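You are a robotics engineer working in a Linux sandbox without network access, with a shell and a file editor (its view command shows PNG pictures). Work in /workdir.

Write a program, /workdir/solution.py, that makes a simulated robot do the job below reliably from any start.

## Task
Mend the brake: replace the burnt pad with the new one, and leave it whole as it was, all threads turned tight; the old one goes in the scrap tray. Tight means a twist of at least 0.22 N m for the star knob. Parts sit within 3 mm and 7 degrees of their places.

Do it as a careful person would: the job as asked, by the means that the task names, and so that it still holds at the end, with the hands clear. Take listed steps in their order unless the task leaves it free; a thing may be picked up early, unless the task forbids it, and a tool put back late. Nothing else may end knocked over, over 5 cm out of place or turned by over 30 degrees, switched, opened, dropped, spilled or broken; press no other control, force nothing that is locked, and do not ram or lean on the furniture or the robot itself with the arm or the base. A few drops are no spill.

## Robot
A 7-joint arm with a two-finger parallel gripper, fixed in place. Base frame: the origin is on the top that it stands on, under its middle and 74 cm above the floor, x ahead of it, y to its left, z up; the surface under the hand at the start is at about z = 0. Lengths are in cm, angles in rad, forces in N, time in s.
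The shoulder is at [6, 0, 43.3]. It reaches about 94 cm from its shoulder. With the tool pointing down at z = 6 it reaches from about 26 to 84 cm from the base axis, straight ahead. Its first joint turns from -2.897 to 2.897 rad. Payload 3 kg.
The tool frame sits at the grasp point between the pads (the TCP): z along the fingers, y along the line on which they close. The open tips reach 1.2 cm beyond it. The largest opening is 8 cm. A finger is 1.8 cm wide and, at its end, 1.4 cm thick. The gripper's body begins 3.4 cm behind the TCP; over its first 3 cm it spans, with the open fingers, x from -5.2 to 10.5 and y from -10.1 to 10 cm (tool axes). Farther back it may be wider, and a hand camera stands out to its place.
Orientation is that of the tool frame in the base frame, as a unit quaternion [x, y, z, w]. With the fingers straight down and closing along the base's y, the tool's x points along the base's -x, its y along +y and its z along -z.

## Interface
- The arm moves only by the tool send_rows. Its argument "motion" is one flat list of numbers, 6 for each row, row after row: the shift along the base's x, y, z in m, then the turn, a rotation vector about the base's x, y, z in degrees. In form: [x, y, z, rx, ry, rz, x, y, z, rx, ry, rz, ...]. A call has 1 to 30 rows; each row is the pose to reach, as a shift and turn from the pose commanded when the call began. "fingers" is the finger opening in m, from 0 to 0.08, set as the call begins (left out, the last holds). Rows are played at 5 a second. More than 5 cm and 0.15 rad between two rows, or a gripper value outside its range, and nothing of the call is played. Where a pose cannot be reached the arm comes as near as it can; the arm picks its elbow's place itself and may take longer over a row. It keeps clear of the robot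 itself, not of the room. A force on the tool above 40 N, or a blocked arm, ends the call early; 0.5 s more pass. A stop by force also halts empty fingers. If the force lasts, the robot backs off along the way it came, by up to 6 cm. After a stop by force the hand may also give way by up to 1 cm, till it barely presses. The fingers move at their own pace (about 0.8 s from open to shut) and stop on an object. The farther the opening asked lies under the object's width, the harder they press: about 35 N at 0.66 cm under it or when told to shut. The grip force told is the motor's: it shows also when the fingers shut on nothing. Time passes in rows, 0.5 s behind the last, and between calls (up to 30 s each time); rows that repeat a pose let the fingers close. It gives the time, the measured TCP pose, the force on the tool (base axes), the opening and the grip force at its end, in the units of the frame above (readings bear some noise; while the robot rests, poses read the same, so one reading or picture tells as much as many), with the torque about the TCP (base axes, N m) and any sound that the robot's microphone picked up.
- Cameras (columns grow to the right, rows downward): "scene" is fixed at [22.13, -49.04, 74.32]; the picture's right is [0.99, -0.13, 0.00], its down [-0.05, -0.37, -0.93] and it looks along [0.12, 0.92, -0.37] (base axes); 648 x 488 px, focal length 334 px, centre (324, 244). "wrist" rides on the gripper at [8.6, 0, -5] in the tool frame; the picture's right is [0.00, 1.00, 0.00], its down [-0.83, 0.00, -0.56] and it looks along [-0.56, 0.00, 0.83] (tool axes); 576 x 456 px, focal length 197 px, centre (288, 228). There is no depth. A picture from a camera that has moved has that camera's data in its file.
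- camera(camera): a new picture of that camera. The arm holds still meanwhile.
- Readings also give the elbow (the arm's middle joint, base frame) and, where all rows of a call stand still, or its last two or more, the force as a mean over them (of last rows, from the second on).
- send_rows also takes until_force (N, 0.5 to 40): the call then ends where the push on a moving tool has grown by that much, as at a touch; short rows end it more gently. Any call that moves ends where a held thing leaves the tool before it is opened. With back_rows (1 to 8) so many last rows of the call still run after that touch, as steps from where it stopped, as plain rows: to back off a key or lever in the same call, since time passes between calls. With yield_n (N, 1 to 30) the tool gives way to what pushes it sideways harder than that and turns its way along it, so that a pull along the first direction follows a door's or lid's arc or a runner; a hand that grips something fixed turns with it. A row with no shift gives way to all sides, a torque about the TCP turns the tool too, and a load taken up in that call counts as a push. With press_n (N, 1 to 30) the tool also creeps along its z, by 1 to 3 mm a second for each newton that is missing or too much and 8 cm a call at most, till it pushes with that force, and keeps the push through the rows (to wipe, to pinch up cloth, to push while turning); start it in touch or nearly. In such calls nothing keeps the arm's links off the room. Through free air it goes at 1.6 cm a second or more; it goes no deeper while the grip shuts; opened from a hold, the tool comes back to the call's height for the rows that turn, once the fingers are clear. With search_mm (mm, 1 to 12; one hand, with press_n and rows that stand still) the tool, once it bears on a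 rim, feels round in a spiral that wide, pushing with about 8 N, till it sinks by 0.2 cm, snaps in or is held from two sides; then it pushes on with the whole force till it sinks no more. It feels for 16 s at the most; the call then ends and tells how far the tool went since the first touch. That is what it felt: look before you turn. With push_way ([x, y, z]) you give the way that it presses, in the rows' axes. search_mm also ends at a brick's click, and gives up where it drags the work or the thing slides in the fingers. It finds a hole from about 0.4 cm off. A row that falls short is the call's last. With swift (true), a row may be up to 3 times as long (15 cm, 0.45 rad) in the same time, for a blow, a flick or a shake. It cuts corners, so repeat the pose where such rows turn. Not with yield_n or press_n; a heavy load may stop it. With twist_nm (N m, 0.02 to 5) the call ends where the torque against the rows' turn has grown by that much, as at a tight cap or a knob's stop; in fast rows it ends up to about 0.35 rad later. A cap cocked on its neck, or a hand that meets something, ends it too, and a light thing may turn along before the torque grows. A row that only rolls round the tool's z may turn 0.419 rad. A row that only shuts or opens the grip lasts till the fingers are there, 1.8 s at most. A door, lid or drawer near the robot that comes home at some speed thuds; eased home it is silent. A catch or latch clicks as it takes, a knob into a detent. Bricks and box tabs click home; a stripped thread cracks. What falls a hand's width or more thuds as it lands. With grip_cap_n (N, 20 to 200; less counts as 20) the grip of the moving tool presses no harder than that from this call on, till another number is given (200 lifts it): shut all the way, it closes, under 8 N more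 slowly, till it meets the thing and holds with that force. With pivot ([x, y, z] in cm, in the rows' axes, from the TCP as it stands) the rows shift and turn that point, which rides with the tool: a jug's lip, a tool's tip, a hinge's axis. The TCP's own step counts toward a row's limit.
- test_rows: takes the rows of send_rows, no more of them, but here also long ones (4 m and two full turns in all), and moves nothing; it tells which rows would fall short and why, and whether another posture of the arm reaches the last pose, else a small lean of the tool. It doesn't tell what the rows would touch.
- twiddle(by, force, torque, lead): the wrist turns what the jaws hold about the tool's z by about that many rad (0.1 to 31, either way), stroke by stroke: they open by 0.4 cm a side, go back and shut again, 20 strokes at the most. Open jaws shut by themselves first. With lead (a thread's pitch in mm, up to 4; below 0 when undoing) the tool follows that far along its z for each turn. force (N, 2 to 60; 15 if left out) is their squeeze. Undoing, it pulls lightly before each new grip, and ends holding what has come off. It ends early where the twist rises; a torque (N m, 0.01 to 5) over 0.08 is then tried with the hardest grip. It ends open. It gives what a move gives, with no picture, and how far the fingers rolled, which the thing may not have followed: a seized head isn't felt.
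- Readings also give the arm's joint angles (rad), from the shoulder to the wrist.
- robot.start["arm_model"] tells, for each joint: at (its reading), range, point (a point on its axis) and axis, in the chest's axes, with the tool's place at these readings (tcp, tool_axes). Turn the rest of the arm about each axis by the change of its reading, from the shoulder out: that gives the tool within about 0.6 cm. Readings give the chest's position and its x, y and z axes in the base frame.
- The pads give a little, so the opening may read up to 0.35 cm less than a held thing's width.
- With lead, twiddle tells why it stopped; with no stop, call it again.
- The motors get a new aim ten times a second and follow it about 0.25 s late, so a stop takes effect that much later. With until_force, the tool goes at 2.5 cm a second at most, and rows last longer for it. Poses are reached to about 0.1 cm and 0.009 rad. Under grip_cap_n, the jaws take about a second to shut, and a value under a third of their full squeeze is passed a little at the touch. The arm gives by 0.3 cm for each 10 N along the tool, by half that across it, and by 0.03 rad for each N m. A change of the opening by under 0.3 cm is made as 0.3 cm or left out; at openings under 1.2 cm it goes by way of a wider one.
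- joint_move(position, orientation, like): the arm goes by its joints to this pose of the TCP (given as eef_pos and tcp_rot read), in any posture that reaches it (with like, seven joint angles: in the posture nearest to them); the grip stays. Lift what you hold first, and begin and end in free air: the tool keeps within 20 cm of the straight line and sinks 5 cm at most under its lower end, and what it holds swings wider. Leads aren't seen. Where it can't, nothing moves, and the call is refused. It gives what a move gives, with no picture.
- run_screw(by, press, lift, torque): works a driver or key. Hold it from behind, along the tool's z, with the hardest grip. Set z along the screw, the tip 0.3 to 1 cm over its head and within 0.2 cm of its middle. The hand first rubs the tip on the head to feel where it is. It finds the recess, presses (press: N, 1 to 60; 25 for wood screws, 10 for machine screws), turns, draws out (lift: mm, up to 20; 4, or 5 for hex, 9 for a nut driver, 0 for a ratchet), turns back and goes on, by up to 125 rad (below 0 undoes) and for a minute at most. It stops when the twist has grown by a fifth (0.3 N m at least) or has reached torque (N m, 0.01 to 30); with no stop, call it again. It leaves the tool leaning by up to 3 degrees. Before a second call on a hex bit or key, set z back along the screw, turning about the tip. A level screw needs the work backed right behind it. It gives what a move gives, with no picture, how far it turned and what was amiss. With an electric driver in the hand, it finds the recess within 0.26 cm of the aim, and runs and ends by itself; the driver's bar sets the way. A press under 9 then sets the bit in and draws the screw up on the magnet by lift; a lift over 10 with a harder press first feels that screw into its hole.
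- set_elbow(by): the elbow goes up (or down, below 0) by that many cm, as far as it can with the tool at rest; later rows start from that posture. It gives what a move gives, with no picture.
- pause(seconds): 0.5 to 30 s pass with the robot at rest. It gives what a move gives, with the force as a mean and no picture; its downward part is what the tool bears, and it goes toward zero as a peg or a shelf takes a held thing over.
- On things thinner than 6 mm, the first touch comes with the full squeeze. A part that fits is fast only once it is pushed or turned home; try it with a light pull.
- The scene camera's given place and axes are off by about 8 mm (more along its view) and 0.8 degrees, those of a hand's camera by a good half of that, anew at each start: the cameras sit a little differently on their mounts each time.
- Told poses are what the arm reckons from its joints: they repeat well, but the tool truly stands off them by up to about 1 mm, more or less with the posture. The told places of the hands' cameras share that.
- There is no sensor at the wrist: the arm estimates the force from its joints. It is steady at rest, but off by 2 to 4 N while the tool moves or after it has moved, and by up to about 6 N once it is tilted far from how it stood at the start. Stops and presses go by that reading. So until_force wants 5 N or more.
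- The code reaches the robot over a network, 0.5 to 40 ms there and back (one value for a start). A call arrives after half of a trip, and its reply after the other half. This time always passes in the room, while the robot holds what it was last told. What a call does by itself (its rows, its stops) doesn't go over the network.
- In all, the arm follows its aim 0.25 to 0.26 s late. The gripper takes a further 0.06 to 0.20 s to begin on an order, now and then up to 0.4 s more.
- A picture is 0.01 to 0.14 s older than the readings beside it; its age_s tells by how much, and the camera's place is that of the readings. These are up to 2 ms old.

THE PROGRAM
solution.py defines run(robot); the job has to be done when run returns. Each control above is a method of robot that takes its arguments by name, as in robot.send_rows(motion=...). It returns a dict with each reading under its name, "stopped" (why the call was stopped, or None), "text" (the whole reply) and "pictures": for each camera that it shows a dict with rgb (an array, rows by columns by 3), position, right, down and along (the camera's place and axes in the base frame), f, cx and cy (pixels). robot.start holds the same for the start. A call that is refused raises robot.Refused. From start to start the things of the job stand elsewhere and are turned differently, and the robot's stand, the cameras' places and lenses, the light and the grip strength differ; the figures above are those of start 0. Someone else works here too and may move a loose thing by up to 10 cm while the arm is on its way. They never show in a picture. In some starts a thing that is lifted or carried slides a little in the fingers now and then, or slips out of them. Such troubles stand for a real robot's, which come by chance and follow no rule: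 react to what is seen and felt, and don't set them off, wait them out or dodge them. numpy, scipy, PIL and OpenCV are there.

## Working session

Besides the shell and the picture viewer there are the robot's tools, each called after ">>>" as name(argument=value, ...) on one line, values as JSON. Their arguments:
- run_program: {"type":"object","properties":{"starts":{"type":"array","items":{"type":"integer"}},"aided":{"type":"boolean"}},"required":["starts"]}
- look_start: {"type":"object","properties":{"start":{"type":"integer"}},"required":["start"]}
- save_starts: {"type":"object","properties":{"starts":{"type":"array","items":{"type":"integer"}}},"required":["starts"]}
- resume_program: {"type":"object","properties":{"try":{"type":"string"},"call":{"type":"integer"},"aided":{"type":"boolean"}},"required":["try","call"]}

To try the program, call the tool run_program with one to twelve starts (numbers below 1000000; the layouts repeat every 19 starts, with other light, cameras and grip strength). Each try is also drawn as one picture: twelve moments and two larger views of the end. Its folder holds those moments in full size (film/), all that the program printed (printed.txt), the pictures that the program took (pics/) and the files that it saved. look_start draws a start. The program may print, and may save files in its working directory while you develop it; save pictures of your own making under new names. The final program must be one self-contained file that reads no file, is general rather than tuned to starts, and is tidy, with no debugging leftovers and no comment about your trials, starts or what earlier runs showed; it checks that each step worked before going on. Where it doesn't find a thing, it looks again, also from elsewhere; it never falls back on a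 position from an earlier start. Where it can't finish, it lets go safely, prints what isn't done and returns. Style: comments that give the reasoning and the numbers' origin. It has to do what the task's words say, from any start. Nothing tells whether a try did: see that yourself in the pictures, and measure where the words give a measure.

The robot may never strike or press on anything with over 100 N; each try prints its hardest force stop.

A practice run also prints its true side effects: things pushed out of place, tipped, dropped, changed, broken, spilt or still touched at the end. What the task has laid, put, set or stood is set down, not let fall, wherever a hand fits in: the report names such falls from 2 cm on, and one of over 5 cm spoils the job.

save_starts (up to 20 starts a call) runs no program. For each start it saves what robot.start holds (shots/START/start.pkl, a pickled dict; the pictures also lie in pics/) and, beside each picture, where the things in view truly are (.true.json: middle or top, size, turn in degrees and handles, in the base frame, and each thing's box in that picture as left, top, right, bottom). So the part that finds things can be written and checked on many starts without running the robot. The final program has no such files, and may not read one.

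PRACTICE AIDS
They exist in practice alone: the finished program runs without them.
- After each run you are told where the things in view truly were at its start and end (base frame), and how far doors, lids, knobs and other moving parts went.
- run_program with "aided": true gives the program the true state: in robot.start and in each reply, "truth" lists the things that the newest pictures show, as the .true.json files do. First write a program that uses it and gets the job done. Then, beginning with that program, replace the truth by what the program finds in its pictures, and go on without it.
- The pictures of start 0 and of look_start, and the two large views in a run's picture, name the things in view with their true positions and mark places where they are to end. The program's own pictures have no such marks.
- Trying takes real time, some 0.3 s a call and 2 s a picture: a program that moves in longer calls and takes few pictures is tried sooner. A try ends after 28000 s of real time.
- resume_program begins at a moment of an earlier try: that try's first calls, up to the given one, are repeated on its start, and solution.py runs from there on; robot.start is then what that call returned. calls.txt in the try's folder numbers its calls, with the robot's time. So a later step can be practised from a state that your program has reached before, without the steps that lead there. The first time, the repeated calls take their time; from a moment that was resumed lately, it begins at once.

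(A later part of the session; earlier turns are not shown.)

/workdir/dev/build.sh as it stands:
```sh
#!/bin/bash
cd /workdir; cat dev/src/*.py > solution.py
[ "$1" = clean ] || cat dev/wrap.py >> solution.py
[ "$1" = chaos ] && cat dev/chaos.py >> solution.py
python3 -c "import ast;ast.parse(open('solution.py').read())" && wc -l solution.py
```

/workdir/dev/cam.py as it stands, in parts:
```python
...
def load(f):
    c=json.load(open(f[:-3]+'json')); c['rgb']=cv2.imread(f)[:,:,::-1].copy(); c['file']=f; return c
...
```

```bash
cd /workdir && sed -n 470,600p dev/src/5_job.py; cat dev/wrap.py; cat dev/tr.sh
```

```text
        for k in np.argsort(cost)[:20 if toppled else 60]:
            for change in np.arange(-150, 181, 30) * DEG:
                for pitch in pitches:
                    stance = hold.landed(hold.stance(spots[k], 0, self.arm.stance[3] + change, pitch))
                    options.append([raised(stance, 5), stance])
                    dislike.append(cost[k] + 0.6 * np.sqrt(abs(change)) + 8 * abs(wrap(pitch - level)))
        return options[self.choose(options, np.array(dislike), self.arm.opening + 1.5, hold=hold)][1]

    def park(self):
        """Stand the held part on the bench."""
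        shape = self.hold.shape
        for _ in range(3):
            stance = self.parking()
            self.travel(raised(stance, 6))
            view = self.arm.look()
            self.watch(view)
            if self.risk(stance[None], self.arm.opening + 1.5, hold=self.hold)[0] < BARRED:
                break
        doubt = 0.5 if self.refit_hold(view) else 1.5
        stance = self.hold.landed(stance)
        if self.lower(stance, slow=doubt) > doubt:
            self.bench.block(stance)
            raise Trouble(f"the {shape.name} landed on something")
        if tilt_of(self.let_go()) > 2 * STANDS:
            self.lose(shape)    # it settles by itself, and has to be looked at anew
        else:
            self.confirm(shape, self.arm.look(), 1.0)

    def fetch(self, shape, pitch):
        """Take a loose part, upright, at this pitch. True if that was done.

        A part that has toppled, or lies where that grip has no room, is instead moved to a better
        place, turned toward upright as far as the hand can turn it.
        """
        pose = self.bench.loose[shape]
        if tilt_of(pose) < STANDS:
            options, dislike = self.grip_options(shape, [pitch])
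            cramped = self.rank(options, dislike, min(2 * shape.radius + 2, 8), shape).min()
            if cramped < 6:
                self.pick(shape, options, dislike)
                return True
            options, dislike = self.grip_options(shape, np.array([0, -20, 25, 48]) * DEG)
        else:
            options, dislike = self.grip_options(shape, np.array([-28, -20, -10, 0, 15, 30, 40, 50]) * DEG)
            for k, (_, grip) in enumerate(options):
                hold = Hold(shape, np.linalg.inv(hand_poses(grip)) @ pose)
                if hold.by_ends:    # a last resort: it can be moved like that, but not stood up
                    dislike[k] += 20
                elif not PITCH_RANGE[0] < hold.level_pitch < PITCH_RANGE[1]:
                    dislike[k] += 8 * abs(wrap(hold.level_pitch - PITCH_RANGE)).min()
        self.pick(shape, options, dislike)
        self.park()
        return False

    # ----- work at the spindle -----

    def choose_work_yaw(self):
        """One yaw for all slanted grips: parts that are carried without turning keep their own."""
        yaws = bearing(self.bench.plate[:3, 3]) + np.arange(-120, 200, 10) * DEG
        grips = [grip_stance(OLD_PAD, self.bench.seat(OLD_PAD), yaw, SLANT) for yaw in yaws]
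        options = [[beside_spindle(at_height(grip, 18)), at_height(grip, 18), grip] for grip in grips]
        cost = self.rank(options, 0.2 * abs(twist(np.array(grips)) - 60 * DEG), 8, OLD_PAD)
        self.work_yaw = yaws[np.argmin(cost)]

    def knob_on_spindle(self, views):
        """The knob's pose, screwed on or not, from a view down the spindle and one from the side."""
        finds = []
        for z in (KNOB.seat, THREAD_START):
            pose = upright(self.bench.plate[:2, 3], z, 0)
            for _ in range(2):
                pose, support = fit(views, KNOB, views[0].spin(KNOB, pose), ON_SPINDLE)
            finds.append((support, pose))
        support, pose = max(finds, key=lambda find: find[0])
        if support < 0.5:
            raise Trouble("the knob does not show on the spindle")
        return upright(self.bench.plate[:2, 3], pose[2, 3], yaw_of(pose))

    def gives_to_pull(self):
        """Grip and pull lightly. True if the thing came along; otherwise the hand goes back."""
        self.arm.set_jaws(0)
        stance = self.arm.stance
        if self.arm.feel(raised(stance, 1.0), 0.12, force=10):
            return True
        self.arm.go(stance, 0.3)
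        return False

    def unscrew(self):
        """Turn the knob off its thread and lift it."""
        seat, yaw = self.bench.seat(KNOB), bearing(self.bench.plate[:3, 3]) + MID_TWIST
        self.arm.set_jaws(KNOB.width + 2)
        views = [self.look_from(seat[:3, 3] + 13 * UP, yaw, 0)]
        self.refit_plate(views[0])
        views.append(self.look_from(seat[:3, 3] + 11 * UP - 8.6 * heading(yaw), yaw, 0))
        pose = self.knob_on_spindle(views)
        yaw = min(grip_yaws(KNOB, pose, yaw), key=lambda other: abs(wrap(other - yaw)))
        grip = grip_stance(KNOB, pose, yaw, 0)
        self.arm.go(raised(grip, 3))
        if not self.arm.feel(grip, 0.4):
            raise Trouble("the hand met the knob")
        # At the thread's end the knob stops turning, and a light pull takes it off.
        left = (THREAD_START - pose[2, 3]) * 10 / THREAD_PITCH * 2 * np.pi
        for _ in range(8):      # six turns free it, and a call makes about two
            if left < 10 and self.gives_to_pull():
                break
            left -= abs(self.arm.twiddle(by=-20, force=25, lead=-THREAD_PITCH))
            if "come off" in self.arm.stopped:
                break
            if self.arm.stopped:
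                left = 0
        else:
            raise Trouble("the knob does not come off")
        self.bench.stack.remove(KNOB)
        self.lost.pop(KNOB, None)
        self.hold = Hold(KNOB, np.linalg.inv(self.arm.pose)
                         @ upright(self.arm.stance, self.arm.stance[2] - 1.2 - KNOB.grip, self.arm.stance[3]))
        self.arm.set_jaws(0)
        self.arm.go(raised(self.arm.stance, 2.5), 0.6)
        self.arm.unwind()
        pose = self.arm.look().spin(KNOB, self.arm.pose @ self.hold.pose)
        self.hold.pose = np.linalg.inv(self.arm.pose) @ pose

    def slide_off(self, shape):
        """Lift the top part up and off the spindle."""
        opening = min(shape.width + 2.2, 8)
        yaws = self.work_yaw + np.arange(24) * 15 * DEG
        grips = np.array([grip_stance(shape, self.bench.seat(shape), yaw, SLANT) for yaw in yaws])
        options = [[at_height(grip, 16), grip] for grip in grips]
        hover, grip = options[self.choose(options, np.sqrt(abs(wrap(yaws - self.work_yaw))), opening, shape)]
        self.arm.set_jaws(8)
        self.travel(hover)
        view = self.arm.look()

# ---- development logging ----
import time as _time
_LOG=open('log.txt','w')
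def _log(*a): print(*a,file=_LOG,flush=True)
np.set_printoptions(precision=2,suppress=True,linewidth=200)
_N=[0]; _TR={}
def _f(p,sh=None): return '%s y%.1f t%.1f'%(apply(p,sh.middle) if sh else p[:3,3],yaw_of(p)/DEG,tilt_of(p)/DEG)
def _st(s): return '%s tw%.0f yaw%.0f p%.0f'%(s[:3],twist(s)/DEG,wrap(s[3])/DEG,s[4]/DEG)
_NAMES={'star knob':'star knob','spring':'yellow spring','thrust ring':'brass thrust ring','hub':'brake hub','burnt pad':'burnt pad','new pad':'new pad','scrap tray':'scrap tray','brake':'-'}
_KNOWN={'time','eef_pos','tcp_rot','contact_force','mean force','wrist_torque','gripper_width','gripper_force','joint angles','elbow','chest position','chest axes',"joints allow a turn about the tool's z of",'fingers rolled','the tool went since the first touch','stopped',''}
class _R:
    def __init__(s,r): s._r=r; s.start=r.start; s.Refused=r.Refused
    def __getattr__(s,n):
        def f(**k):
            _N[0]+=1
            r=getattr(s._r,n)(**k)
            for l in r['text'].split('\n'):
                if l.split(':')[0] not in _KNOWN and not l.startswith(('stops so far','taken','stopped','out of reach','strokes')) and n!='test_rows': _log('   #%d NOTE'%_N[0],l[:150])
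            if n=='camera':
                _TR.clear()
                for t in r.get('truth',[]):
                    if 'centre' in t:_TR[t['name']]=t
                _log('   #%d pic'%_N[0])
            elif n=='test_rows':
                if 'would fall short' in r:_log('   #%d test'%_N[0],'('+r['would fall short'].split('(',1)[-1][:90])
            elif n!='send_rows' or r['stopped'] or 'press_n' in k or 'until_force' in k or 'fingers' in k:
                _log('   #%d %s t%.0f'%(_N[0],n,r['time']),r['eef_pos'],'F',r['contact_force'],'w',r['gripper_width'],r['gripper_force'],r.get('fingers rolled',''),(r['stopped'] or '')[:70], np.array(r['joint angles']) if ('fingers' in k and not k['fingers']) or n in('twiddle','set_elbow','joint_move') else '')
            return r
        return f
def _trace(cls,name,show=None):
    g=getattr(cls,name)
    def f(self,*a,**k):
        if not show:_log(name,*[x.name for x in a if isinstance(x,Shape)])
        r=g(self,*a,**k)
        if show:
            try:_log('  ',name,show(self,r,*a))
            except Exception as e:_log('LOGERR',name,e)
        return r
    setattr(cls,name,f)
_trace(Arm,'untangle'); _trace(Arm,'unhook')
for _n in 'survey start_thread retrieve withdraw search inspect pick park unscrew slide_off thread tighten scrap recover'.split(): _trace(Job,_n)
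def _tt(sh):
    t=_TR.get(_NAMES[sh.name]); return ' TRUE %s y%s t%s'%(t['centre'],t['yaw'],t['tilt']) if t else ''
_trace(Job,'refit_hold',lambda s,r,v:'%s %s in-tool %s lp %.1f'%(s.hold.shape.name,_f(s.arm.pose@s.hold.pose,s.hold.shape),s.hold.pose[:3,3],s.hold.level_pitch/DEG)+' s%.2f'%_S[0]+_tt(s.hold.shape))
_trace(Job,'refit_plate',lambda s,r,v:_f(s.bench.plate)+' s%.2f'%_S[0])
_trace(Job,'confirm',lambda s,r,sh,*a:sh.name+' '+_f(r,sh)+' s%.2f'%_S[0]+_tt(sh))
_trace(Job,'inspect',lambda s,r,sh,*a:(_f(s.bench.loose[sh],sh) if r else 'none')+_tt(sh))
_trace(Job,'check_seat',lambda s,r,sh,*a:sh.name+' s%.2f'%_S[0]+_tt(sh))
_trace(Job,'lower',lambda s,r,*a:'%.2f'%r)
_trace(Job,'survey',lambda s,r:'%s plate %s tray %s %s'%(s.arm.mount_error*[1,1,1,57,57,57],_f(s.bench.plate),_f(s.bench.tray),[_f(p) for p in s.bench.loose.values()]))
_C=[None]; _S=[0]
_rank=Job.rank
def _rk(self,*a,**k): _C[0]=_rank(self,*a,**k); return _C[0]
Job.rank=_rk
_trace(Job,'choose',lambda s,r,o,*a,**k:'%s cost %.2f (best %.2f) via z%.0f'%(_st(np.array(o[r][-1])),_C[0][r],_C[0].min(),_Z[0]))
_fit=fit
def fit(*a,**k):
    r=_fit(*a,**k); _S[0]=r[1]
    import sys as _sys,pickle as _pk
    _FITS.append(dict(by=_sys._getframe(1).f_code.co_name,views=[(v.n,v.opening,v.error) for v in a[0]],shape=a[1].name,args=a[2:],kw=k,pose=r[0],support=r[1],truth=a[0][-1].truth.get(_NAMES[a[1].name])))
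    _pk.dump(_FITS,open('fits.pkl','wb'))
    return r
_FITS=[]
_look=Arm.look
def _lk(self):
    v=_look(self); v.n=_N[0]; v.opening=self.opening; v.error=self.mount_error; v.truth=dict(_TR); return v
Arm.look=_lk
_route=Job.route
def _rt(self,*a):
    r=_route(self,*a); _Z[0]=r[:,2].max() if r is not None else -1; return r
_Z=[0]; Job.route=_rt
_follow=Arm.follow
def _fl(self,path,**k):
    if k.get('until_force')==15 and len(path)>1 and gap(path[0],path[-1])>1: _log('GUARDED',_st(path[0]),'->',_st(path[-1]))
    return _follow(self,path,**k)
Arm.follow=_fl
_trace(Arm,'nudge',lambda s,r,d:'%s %.2f w%.2f'%(d,r,s.opening))
_ti=Trouble.__init__
def _tinit(self,*a): _ti(self,*a); _log('TROUBLE',*a,'(last support %.2f)'%_S[0])
Trouble.__init__=_tinit
_run=run; _print=print
def print(*a,**k):
    if k or not str(a[0]).startswith('Setback'): _print(*a,**k)
def run(robot):
    t=_time.process_time(); _run(_R(robot)); _log('END cpu %.0f'%(_time.process_time()-t))
#!/bin/bash
cd /workdir
for d in runs/$1_*; do echo "== ${d#runs/} $(grep -c . $d/log.txt)"; awk '/^[a-z]/ && !/^recover/{cur=$0} /^TROUBLE/{print "  ["cur"] "$0} /^un(tangle|hook)/{print "  "$0}' $d/log.txt | sed 's/; the commanded pose is now the measured one//; s/TROUBLE //; s/stopped in row [0-9]*: //; s/the held thing left the tool.*/SLIP/' | cut -c1-150; done | awk '/^==/{printf "\n%s",$2;next}{printf "%s;",$0}'; echo; python3 dev/hz.py $1 | awk 'NF>2' | tr '\n' ';'; echo; date
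```

```bash
cd /workdir && awk 'length>110' dev/src/*.py; dev/build.sh clean && tail -25 solution.py && grep -n "truth\|open(\|pickle" solution.py
```

```text
1838 solution.py
        return (["the burnt pad is not in the scrap tray"] * (not self.scrapped)
                + [f"the {part.name} is not fitted" for part in BUILD_ORDER[self.sound:]])


def run(robot):
    job = Job(robot)

    def attempt(action):
        try:
            action()
            return True
        except (Trouble, robot.Refused, ValueError) as trouble:     # ValueError: nothing to fit
            print("Setback:", trouble)
            return False

    failures = Counter()    # at each stage of the job
    for _ in range(200):    # an untroubled job takes twelve steps
        stage = (len(job.bench.stack), job.sound, job.scrapped)
        if not job.undone() or failures[stage] == 12:
            break
        if not attempt(job.step):
            failures[stage] += 1
            attempt(lambda: job.recover(again=failures[stage] % 3 == 0))
    attempt(job.withdraw)
    print("Not done: " + "; ".join(job.undone()) if job.undone() else "The brake is mended.")
```

>>> run_program(starts=[3000,3001,3002,3003,3004,3005,3006,3007,3008,3009,3010,3011])

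```text
start 3000: the program ran to its end; ended at 878 s after 334 calls; force stops 0; side effects: none; picture: runs/072_start3000/film.png
truly, at the start (base frame, cm): new pad middle [68.9, 33.1, 0.5], turned -164.0 degrees; brake hub middle [39.2, 24.4, 5.6], turned -135.0 degrees; brass thrust ring middle [39.2, 24.4, 7.7], turned -135.0 degrees; yellow spring middle [39.2, 24.4, 9.8], turned -135.0 degrees; star knob middle [39.2, 24.4, 12.6], turned -135.0 degrees; burnt pad middle [39.2, 24.4, 3.4], turned -135.0 degrees; scrap tray top [23.3, 2.1, 0.3], turned 45.0 degrees
truly, at the end (base frame, cm): new pad middle [39.2, 24.4, 3.4], turned 135.0 degrees; brake hub middle [39.3, 24.4, 5.6], turned -135.0 degrees; brass thrust ring middle [39.3, 24.4, 7.7], turned -135.0 degrees; yellow spring middle [39.3, 24.4, 9.8], turned -136.0 degrees; star knob middle [39.2, 24.4, 12.6], turned 169.0 degrees; burnt pad middle [23.9, 1.7, 0.9], turned 104.0 degrees; scrap tray top [23.3, 2.1, 0.3], turned 45.0 degrees; scrap tray middle [23.3, 2.1, 1.5], turned -135.0 degrees
The brake is mended.

start 3001: the program ran to its end; ended at 896 s after 341 calls; force stops 0; side effects: none; picture: runs/072_start3001/film.png
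truly, at the start (base frame, cm): new pad middle [27.2, 73.1, 0.5], turned -112.0 degrees; brake hub middle [15.5, 55.0, 5.6], turned -90.0 degrees; yellow spring middle [15.5, 55.0, 9.8], turned -90.0 degrees; star knob middle [15.5, 55.0, 12.6], turned -90.0 degrees; scrap tray top [20.0, 28.0, 0.3], turned 90.0 degrees
truly, at the end (base frame, cm): brake hub middle [15.5, 55.0, 5.6], turned -75.0 degrees; yellow spring middle [15.5, 55.1, 9.8], turned -89.0 degrees; star knob middle [15.5, 55.0, 12.6], turned -145.0 degrees; burnt pad middle [20.5, 28.0, 0.9], turned 149.0 degrees; scrap tray top [20.0, 28.0, 0.3], turned 90.0 degrees; scrap tray middle [20.0, 28.0, 1.5], turned -90.0 degrees; leaflet middle [48.9, 78.9, 13.3], turned -84.0 degrees
The brake is mended.

start 3002: the program ran to its end; ended at 1049 s after 474 calls; force stops 0; side effects: none; picture: runs/072_start3002/film.png
truly, at the start (base frame, cm): new pad middle [28.4, 62.7, 0.5], turned 165.0 degrees; brake hub middle [15.5, 55.0, 5.6], turned -90.0 degrees; yellow spring middle [15.5, 55.0, 9.8], turned -90.0 degrees; star knob middle [15.5, 55.0, 12.6], turned -90.0 degrees; burnt pad middle [15.5, 55.0, 3.4], turned -90.0 degrees; scrap tray top [20.0, 28.0, 0.3], turned 90.0 degrees; trial roll middle [59.0, 0.0, 4.9], turned -60.0 degrees; scrap tray middle [20.0, 28.0, 1.5], turned -90.0 degrees
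truly, at the end (base frame, cm): new pad middle [15.5, 55.0, 3.4], turned -178.0 degrees; brake hub middle [15.5, 55.0, 5.6], turned -93.0 degrees; brass thrust ring middle [15.4, 55.0, 7.7], turned -94.0 degrees; yellow spring middle [15.4, 55.1, 9.8], turned -90.0 degrees; star knob middle [15.5, 55.0, 12.6], turned 152.0 degrees; burnt pad middle [20.6, 28.0, 0.9], turned 151.0 degrees; scrap tray top [20.0, 28.0, 0.3], turned 90.0 degrees; scrap tray middle [20.0, 28.0, 1.5], turned -90.0 degrees
Setback: stopped in row 14: the held thing left the tool; the commanded pose is now the measured one
Setback: stopped in row 7: the held thing left the tool; the commanded pose is now the measured one
The brake is mended.

start 3003: the program ran to its end; ended at 900 s after 354 calls; force stops 0; side effects: none; picture: runs/072_start3003/film.png
truly, at the start (base frame, cm): new pad middle [33.8, 62.2, 0.5], turned 151.0 degrees; brake hub middle [20.5, 45.0, 5.6], turned -90.0 degrees; brass thrust ring middle [20.5, 45.0, 7.7], turned -90.0 degrees; yellow spring middle [20.5, 45.0, 9.8], turned -90.0 degrees; star knob middle [20.5, 45.0, 12.6], turned -90.0 degrees; burnt pad middle [20.5, 45.0, 3.4], turned -90.0 degrees; scrap tray top [25.0, 18.0, 0.3], turned 90.0 degrees; trial roll middle [64.0, -10.0, 4.9], turned -60.0 degrees
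truly, at the end (base frame, cm): new pad middle [20.5, 45.0, 3.4], turned 90.0 degrees; brake hub middle [20.5, 45.0, 5.6], turned -91.0 degrees; brass thrust ring middle [20.5, 45.0, 7.7], turned -75.0 degrees; yellow spring middle [20.4, 45.1, 9.8], turned -105.0 degrees; star knob middle [20.5, 45.0, 12.6], turned 89.0 degrees; burnt pad middle [25.7, 18.0, 0.9], turned 67.0 degrees; scrap tray top [25.0, 18.0, 0.3], turned 90.0 degrees; scrap tray middle [25.0, 18.0, 1.5], turned -90.0 degrees; leaflet middle [52.4, 72.5, 13.3], turned -94.0 degrees
The brake is mended.

start 3004: the program ran to its end; ended at 1022 s after 390 calls; force stops 0; side effects: none; picture: runs/072_start3004/film.png
truly, at the start (base frame, cm): new pad middle [18.9, 65.8, 0.5], turned -72.0 degrees; brake hub middle [20.5, 50.0, 5.6], turned -90.0 degrees; brass thrust ring middle [20.5, 50.0, 7.7], turned -90.0 degrees; yellow spring middle [20.5, 50.0, 9.8], turned -90.0 degrees; star knob middle [20.5, 50.0, 12.6], turned -90.0 degrees; burnt pad middle [20.5, 50.0, 3.4], turned -90.0 degrees; scrap tray top [25.0, 23.0, 0.3], turned 90.0 degrees; scrap tray middle [25.0, 23.0, 1.5], turned -90.0 degrees
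truly, at the end (base frame, cm): brake hub middle [20.5, 50.0, 5.6], turned -91.0 degrees; yellow spring middle [20.4, 50.1, 9.8], turned -21.0 degrees; star knob middle [20.5, 50.0, 12.6], turned -96.0 degrees; burnt pad middle [24.8, 23.1, 0.9], turned 91.0 degrees; scrap tray top [25.0, 23.0, 0.3], turned 90.0 degrees; scrap tray middle [25.0, 23.0, 1.5], turned -90.0 degrees; leaflet middle [54.3, 75.9, 13.3], turned -98.0 degrees
Setback: stopped in row 10: the held thing left the tool; the commanded pose is now the measured one
Setback: the spring needs another grip
The brake is mended.

start 3005: the program ran to its end; ended at 956 s after 369 calls; force stops 0; side effects: none; picture: runs/072_start3005/film.png
truly, at the start (base frame, cm): new pad middle [27.9, 44.3, 0.5], turned 109.0 degrees; brake hub middle [10.5, 50.0, 5.6], turned -90.0 degrees; brass thrust ring middle [10.5, 50.0, 7.7], turned -90.0 degrees; yellow spring middle [10.5, 50.0, 9.8], turned -90.0 degrees; star knob middle [10.5, 50.0, 12.6], turned -90.0 degrees; burnt pad middle [10.5, 50.0, 3.4], turned -90.0 degrees; scrap tray top [15.0, 23.0, 0.3], turned 90.0 degrees; scrap tray middle [15.0, 23.0, 1.5], turned -90.0 degrees
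truly, at the end (base frame, cm): brake hub middle [10.5, 50.1, 5.6], turned -75.0 degrees; yellow spring middle [10.5, 50.1, 9.8], turned -7.0 degrees; star knob middle [10.5, 50.0, 12.6], turned -145.0 degrees; burnt pad middle [15.0, 26.1, 0.9], turned -124.0 degrees; scrap tray top [15.0, 23.0, 0.3], turned 90.0 degrees; leaflet middle [29.8, 85.1, 13.3], turned -91.0 degrees; scrap tray middle [15.0, 23.0, 1.5], turned -90.0 degrees
Setback: stopped in row 5: the held thing left the tool; the commanded pose is now the measured one
The brake is mended.

start 3006: the program ran to its end; ended at 916 s after 341 calls; force stops 0; side effects: none; picture: runs/072_start3006/film.png
truly, at the start (base frame, cm): new pad middle [24.0, 73.7, 0.5], turned -172.0 degrees; brake hub middle [20.5, 55.0, 5.6], turned -90.0 degrees; brass thrust ring middle [20.5, 55.0, 7.7], turned -90.0 degrees; yellow spring middle [20.5, 55.0, 9.8], turned -90.0 degrees; star knob middle [20.5, 55.0, 12.6], turned -90.0 degrees; burnt pad middle [20.5, 55.0, 3.4], turned -90.0 degrees; scrap tray top [25.0, 28.0, 0.3], turned 90.0 degrees
truly, at the end (base frame, cm): brake hub middle [20.5, 55.0, 5.6], turned -90.0 degrees; yellow spring middle [20.5, 54.9, 9.8], turned 115.0 degrees; star knob middle [20.5, 55.0, 12.6], turned 80.0 degrees; burnt pad middle [24.9, 28.1, 0.9], turned 150.0 degrees; scrap tray top [25.0, 28.0, 0.3], turned 90.0 degrees; leaflet middle [50.5, 83.8, 13.3], turned -79.0 degrees; scrap tray middle [25.0, 28.0, 1.5], turned -90.0 degrees
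The brake is mended.

start 3007: the program ran to its end; ended at 937 s after 392 calls; force stops 0; side effects: none; picture: runs/072_start3007/film.png
truly, at the start (base frame, cm): new pad middle [22.9, 65.1, 0.5], turned 147.0 degrees; brake hub middle [20.5, 50.0, 5.6], turned -90.0 degrees; brass thrust ring middle [20.5, 50.0, 7.7], turned -90.0 degrees; yellow spring middle [20.5, 50.0, 9.8], turned -90.0 degrees; star knob middle [20.5, 50.0, 12.6], turned -90.0 degrees; burnt pad middle [20.5, 50.0, 3.4], turned -90.0 degrees; scrap tray top [25.0, 23.0, 0.3], turned 90.0 degrees; scrap tray middle [25.0, 23.0, 1.5], turned -90.0 degrees; leaflet middle [54.2, 68.5, 13.3], turned -75.0 degrees
truly, at the end (base frame, cm): brake hub middle [20.5, 50.0, 5.6], turned -90.0 degrees; yellow spring middle [20.5, 50.1, 9.8], turned -80.0 degrees; star knob middle [20.5, 50.0, 12.6], turned 90.0 degrees; burnt pad middle [25.0, 23.2, 0.9], turned 14.0 degrees; scrap tray top [25.0, 23.0, 0.3], turned 90.0 degrees; leaflet middle [54.2, 68.5, 13.3], turned -75.0 degrees; scrap tray middle [25.0, 23.0, 1.5], turned -90.0 degrees
Setback: stopped in row 17: the held thing left the tool; the commanded pose is now the measured one
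The brake is mended.

start 3008: the program ran to its end; ended at 959 s after 362 calls; force stops 0; side effects: none; picture: runs/072_start3008/film.png
truly, at the start (base frame, cm): new pad middle [27.1, -46.0, 0.5], turned -83.0 degrees; brake hub middle [31.5, -39.2, 5.6], turned 135.0 degrees; brass thrust ring middle [31.5, -39.2, 7.7], turned 135.0 degrees; yellow spring middle [31.5, -39.2, 9.8], turned 135.0 degrees; star knob middle [31.5, -39.2, 12.6], turned 135.0 degrees; burnt pad middle [31.5, -39.2, 3.4], turned 135.0 degrees; scrap tray top [9.2, -23.3, 0.3], turned -45.0 degrees
truly, at the end (base frame, cm): new pad middle [31.5, -39.3, 3.4], turned 135.0 degrees; brake hub middle [31.5, -39.3, 5.6], turned 136.0 degrees; brass thrust ring middle [31.5, -39.3, 7.7], turned 120.0 degrees; yellow spring middle [31.5, -39.3, 9.8], turned 134.0 degrees; star knob middle [31.5, -39.2, 12.6], turned 75.0 degrees; burnt pad middle [8.8, -23.7, 0.9], turned 3.0 degrees; scrap tray top [9.2, -23.3, 0.3], turned -45.0 degrees; scrap tray middle [9.2, -23.3, 1.5], turned 135.0 degrees; leaflet middle [17.4, -75.0, 13.3], turned 137.0 degrees
The brake is mended.

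start 3009: the program ran to its end; ended at 968 s after 346 calls; force stops 0; side effects: none; picture: runs/072_start3009/film.png
truly, at the start (base frame, cm): new pad middle [49.6, 45.4, 0.5], turned 165.0 degrees; brake hub middle [46.3, 24.4, 5.6], turned -135.0 degrees; brass thrust ring middle [46.3, 24.4, 7.7], turned -135.0 degrees; yellow spring middle [46.3, 24.4, 9.8], turned -135.0 degrees; star knob middle [46.3, 24.4, 12.6], turned -135.0 degrees; burnt pad middle [46.3, 24.4, 3.4], turned -135.0 degrees; scrap tray top [30.4, 2.1, 0.3], turned 45.0 degrees; leaflet middle [81.8, 21.8, 13.3], turned -148.0 degrees
truly, at the end (base frame, cm): new pad middle [46.3, 24.4, 3.4], turned -46.0 degrees; brake hub middle [46.3, 24.5, 5.6], turned -135.0 degrees; brass thrust ring middle [46.4, 24.4, 7.7], turned -135.0 degrees; yellow spring middle [46.4, 24.4, 9.8], turned 176.0 degrees; star knob middle [46.3, 24.4, 12.6], turned -16.0 degrees; burnt pad middle [30.5, 2.2, 0.9], turned 67.0 degrees; scrap tray top [30.4, 2.1, 0.3], turned 45.0 degrees; leaflet middle [81.8, 21.8, 13.3], turned -148.0 degrees; scrap tray middle [30.4, 2.1, 1.5], turned -135.0 degrees
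The brake is mended.

start 3010: the program ran to its end; ended at 976 s after 369 calls; force stops 0; side effects: none; picture: runs/072_start3010/film.png
truly, at the start (base frame, cm): new pad middle [15.6, 68.4, 0.5], turned -23.0 degrees; brake hub middle [20.5, 55.0, 5.6], turned -90.0 degrees; brass thrust ring middle [20.5, 55.0, 7.7], turned -90.0 degrees; yellow spring middle [20.5, 55.0, 9.8], turned -90.0 degrees; star knob middle [20.5, 55.0, 12.6], turned -90.0 degrees; burnt pad middle [20.5, 55.0, 3.4], turned -90.0 degrees; scrap tray top [25.0, 28.0, 0.3], turned 90.0 degrees; scrap tray middle [25.0, 28.0, 1.5], turned -90.0 degrees
truly, at the end (base frame, cm): brake hub middle [20.5, 55.0, 5.6], turned -90.0 degrees; star knob middle [20.5, 55.0, 12.6], turned -155.0 degrees; leaflet middle [44.6, 78.2, 13.3], turned -91.0 degrees; scrap tray middle [25.0, 28.0, 1.5], turned -90.0 degrees
Setback: the star knob is not where it was
The brake is mended.

start 3011: the program ran to its end; ended at 1156 s after 493 calls; force stops 0; side effects: none; picture: runs/072_start3011/film.png
truly, at the start (base frame, cm): new pad middle [4.0, 70.1, 0.5], turned -57.0 degrees; brake hub middle [20.5, 55.0, 5.6], turned -90.0 degrees; brass thrust ring middle [20.5, 55.0, 7.7], turned -90.0 degrees; yellow spring middle [20.5, 55.0, 9.8], turned -90.0 degrees; star knob middle [20.5, 55.0, 12.6], turned -90.0 degrees; burnt pad middle [20.5, 55.0, 3.4], turned -90.0 degrees; scrap tray top [25.0, 28.0, 0.3], turned 90.0 degrees
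truly, at the end (base frame, cm): new pad middle [20.5, 55.0, 3.4], turned 0.0 degrees; brake hub middle [20.4, 55.0, 5.6], turned -90.0 degrees; yellow spring middle [20.5, 54.9, 9.8], turned 43.0 degrees; star knob middle [20.5, 55.0, 12.6], turned 144.0 degrees; burnt pad middle [25.0, 28.1, 0.9], turned 170.0 degrees; scrap tray top [25.0, 28.0, 0.3], turned 90.0 degrees; leaflet middle [54.8, 69.7, 13.3], turned -88.0 degrees; scrap tray middle [25.0, 28.0, 1.5], turned -90.0 degrees
Setback: stopped in row 5: the held thing left the tool; the commanded pose is now the measured one
Setback: stopped in row 7: the held thing left the tool; the commanded pose is now the measured one
Setback: stopped in row 7: the held thing left the tool; the commanded pose is now the measured one
The brake is mended.
```

View /workdir/runs/072_start3010/film.png

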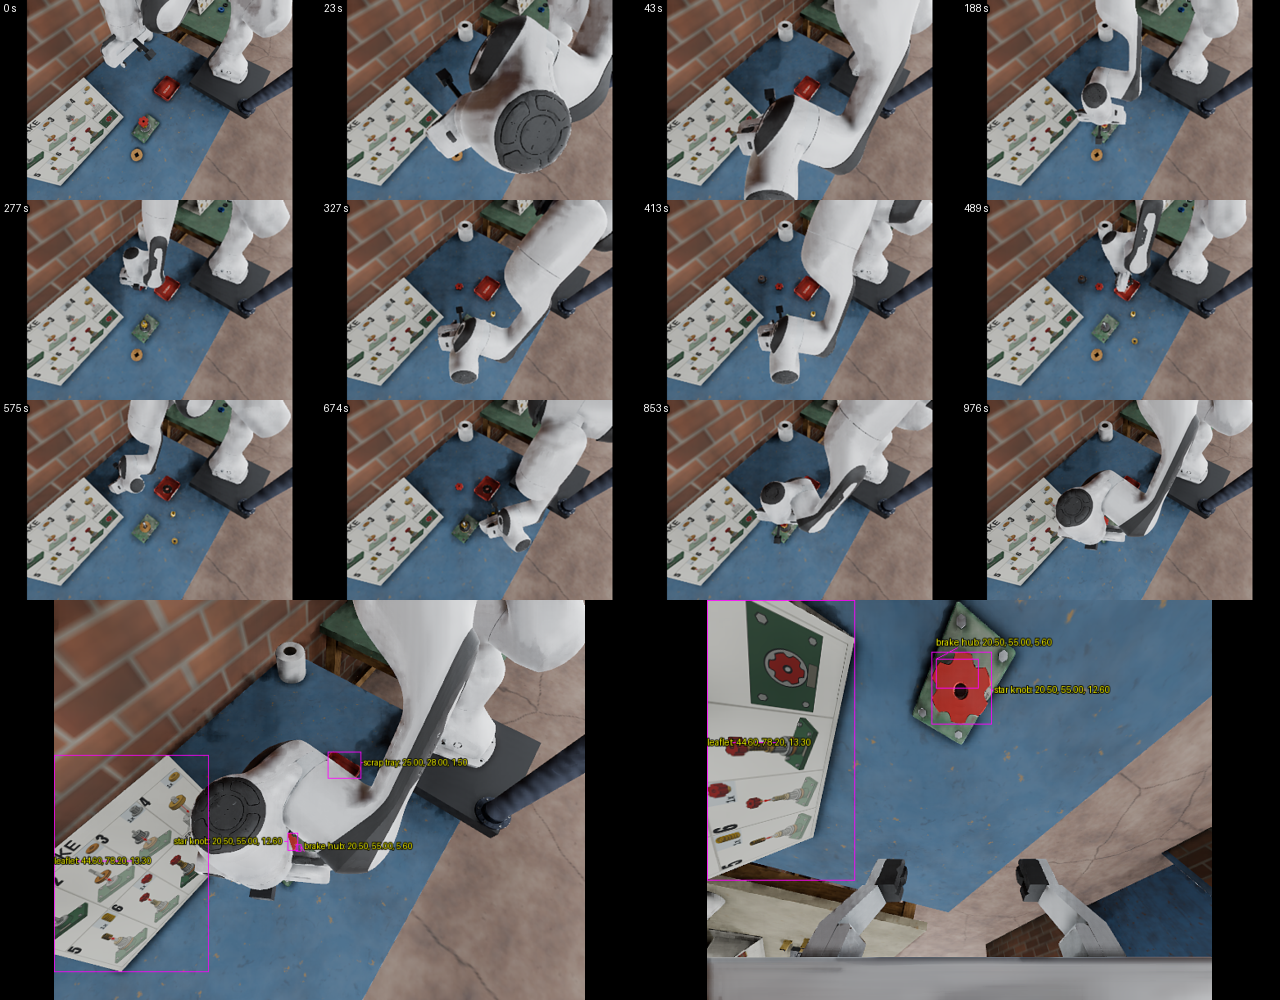

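```bash
cd /workdir && ls runs/072_start3010 runs/072_start3010/film runs/072_start3010/pics | head -150; cat dev/mont.py
```

```text
runs/072_start3010:
calls.txt
film
film.png
pics
printed.txt
solution.py

runs/072_start3010/film:
00_0s.png
01_23s.png
02_43s.png
03_188s.png
04_277s.png
05_327s.png
06_413s.png
07_489s.png
08_575s.png
09_674s.png
10_853s.png
11_976s.png

runs/072_start3010/pics:
000_scene.json
000_scene.png
000_wrist.json
000_wrist.png
005_wrist.json
005_wrist.png
010_wrist.json
010_wrist.png
016_wrist.json
016_wrist.png
023_wrist.json
023_wrist.png
030_wrist.json
030_wrist.png
037_wrist.json
037_wrist.png
043_wrist.json
043_wrist.png
048_wrist.json
048_wrist.png
062_wrist.json
062_wrist.png
069_wrist.json
069_wrist.png
075_wrist.json
075_wrist.png
081_wrist.json
081_wrist.png
095_wrist.json
095_wrist.png
100_wrist.json
100_wrist.png
105_wrist.json
105_wrist.png
118_wrist.json
118_wrist.png
123_wrist.json
123_wrist.png
128_wrist.json
128_wrist.png
144_wrist.json
144_wrist.png
149_wrist.json
149_wrist.png
158_wrist.json
158_wrist.png
174_wrist.json
174_wrist.png
179_wrist.json
179_wrist.png
186_wrist.json
186_wrist.png
190_wrist.json
190_wrist.png
198_wrist.json
198_wrist.png
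204_wrist.json
204_wrist.png
210_wrist.json
210_wrist.png
215_wrist.json
215_wrist.png
223_wrist.json
223_wrist.png
238_wrist.json
238_wrist.png
245_wrist.json
245_wrist.png
250_wrist.json
250_wrist.png
257_wrist.json
257_wrist.png
270_wrist.json
270_wrist.png
277_wrist.json
277_wrist.png
281_wrist.json
281_wrist.png
289_wrist.json
289_wrist.png
300_wrist.json
300_wrist.png
305_wrist.json
305_wrist.png
310_wrist.json
310_wrist.png
317_wrist.json
317_wrist.png
331_wrist.json
331_wrist.png
337_wrist.json
337_wrist.png
346_wrist.json
346_wrist.png
350_wrist.json
350_wrist.png
354_wrist.json
354_wrist.png
360_wrist.json
360_wrist.png
364_wrist.json
364_wrist.png
371_wrist.json
371_wrist.png
397_wrist.json
397_wrist.png
401_wrist.json
401_wrist.png
import sys,cv2,numpy as np
# usage: mont.py out cols scale [crop x0,y0,x1,y1] files
out=sys.argv[1];cols=int(sys.argv[2]);sc=float(sys.argv[3]);fs=sys.argv[4:]
crop=None
if ',' in fs[0]: crop=list(map(int,fs[0].split(',')));fs=fs[1:]
L=[]
for f in fs:
    im=cv2.imread(f)
    if crop: im=im[crop[1]:crop[3],crop[0]:crop[2]]
    im=cv2.resize(im,None,fx=sc,fy=sc,interpolation=cv2.INTER_CUBIC)
    if L: im=cv2.resize(im,L[0].shape[1::-1])
    cv2.putText(im,'/'.join(f.replace('/pics','').split('/')[-2:])[:-4],(3,12),0,0.4,(0,255,255),1)
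    L.append(im)
while len(L)%cols: L.append(L[0]*0)
cv2.imwrite(out,np.vstack([np.hstack(L[i:i+cols]) for i in range(0,len(L),cols)]))
```

```bash
cd /workdir && cat > dev/endview.py <<'E'
# usage: endview.py 072  -> for each run: crops of the stack just before the knob goes on, at the end, and the tray
import sys,glob,json,cv2,numpy as np,re
rows=[]
def crop(f,p,half,out=200):
    j=json.load(open(f[:-4]+'.json')); im=cv2.imread(f)
    d=np.array(p)-np.array(j['position']); z=d@np.array(j['along'])
    u=j['cx']+j['f']*(d@np.array(j['right']))/z; v=j['cy']+j['f']*(d@np.array(j['down']))/z
    r=j['f']*half/z
    ok= z>0 and 10<u<566 and 10<v<400
    M=np.array([[out/2/r,0,out/2-u*out/2/r],[0,out/2/r,out/2-v*out/2/r]])
    return ok,cv2.warpAffine(im,M,(out,out),flags=cv2.INTER_CUBIC),d
places=json.load(open(sys.argv[2]))
for d in sorted(glob.glob('runs/%s_*'%sys.argv[1])):
    n=d.split('start')[1]
    if n not in places: continue
    b,t=places[n]
    fs=sorted(glob.glob(d+'/pics/*_wrist.png'),key=lambda f:int(f.split('/')[-1].split('_')[0]))
    side=[];tray=[]
    for f in fs:
        ok,im,dd=crop(f,[*b,7],8)
        if ok and np.hypot(*dd[:2])>0.5*abs(dd[2]) and np.linalg.norm(dd)<32: side.append((f,im))
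        ok,im,dd=crop(f,[*t,1],7)
        if ok and np.hypot(*dd[:2])<1.3*abs(dd[2]): tray.append((f,im))
    L=[]
    for f,im in (side[-2],side[-1],tray[-1]):
        cv2.putText(im,n+' #'+f.split('/')[-1][:3]+'/'+fs[-1].split('/')[-1][:3],(3,12),0,0.4,(0,255,255),1); L.append(im)
    rows.append(np.hstack(L))
while len(rows)%2: rows.append(rows[0]*0)
cv2.imwrite('dev/end.png',np.vstack([np.hstack(rows[i:i+2]) for i in range(0,len(rows),2)]))
E
cat > dev/p072.json <<'E'
{"3000":[[39.2,24.4],[23.3,2.1]],"3001":[[15.5,55],[20,28]],"3002":[[15.5,55],[20,28]],"3003":[[20.5,45],[25,18]],"3004":[[20.5,50],[25,23]],"3005":[[10.5,50],[15,23]],"3006":[[20.5,55],[25,28]],"3007":[[20.5,50],[25,23]],"3008":[[31.5,-39.2],[9.2,-23.3]],"3009":[[46.3,24.4],[30.4,2.1]],"3010":[[20.5,55],[25,28]],"3011":[[20.5,55],[25,28]]}
E
cat runs/072_start3010/pics/397_wrist.json | head -c 600; python3 dev/endview.py 072 dev/p072.json
```

```text
{"position": [24.62, 47.77, 22.24], "right": [-0.8605, -0.5095, -0.0048], "down": [-0.4218, 0.7072, 0.5674], "along": [-0.2857, 0.4903, -0.8235], "f": 197.0, "cx": 288.0, "cy": 228.0, "age_s": 0.044}
```

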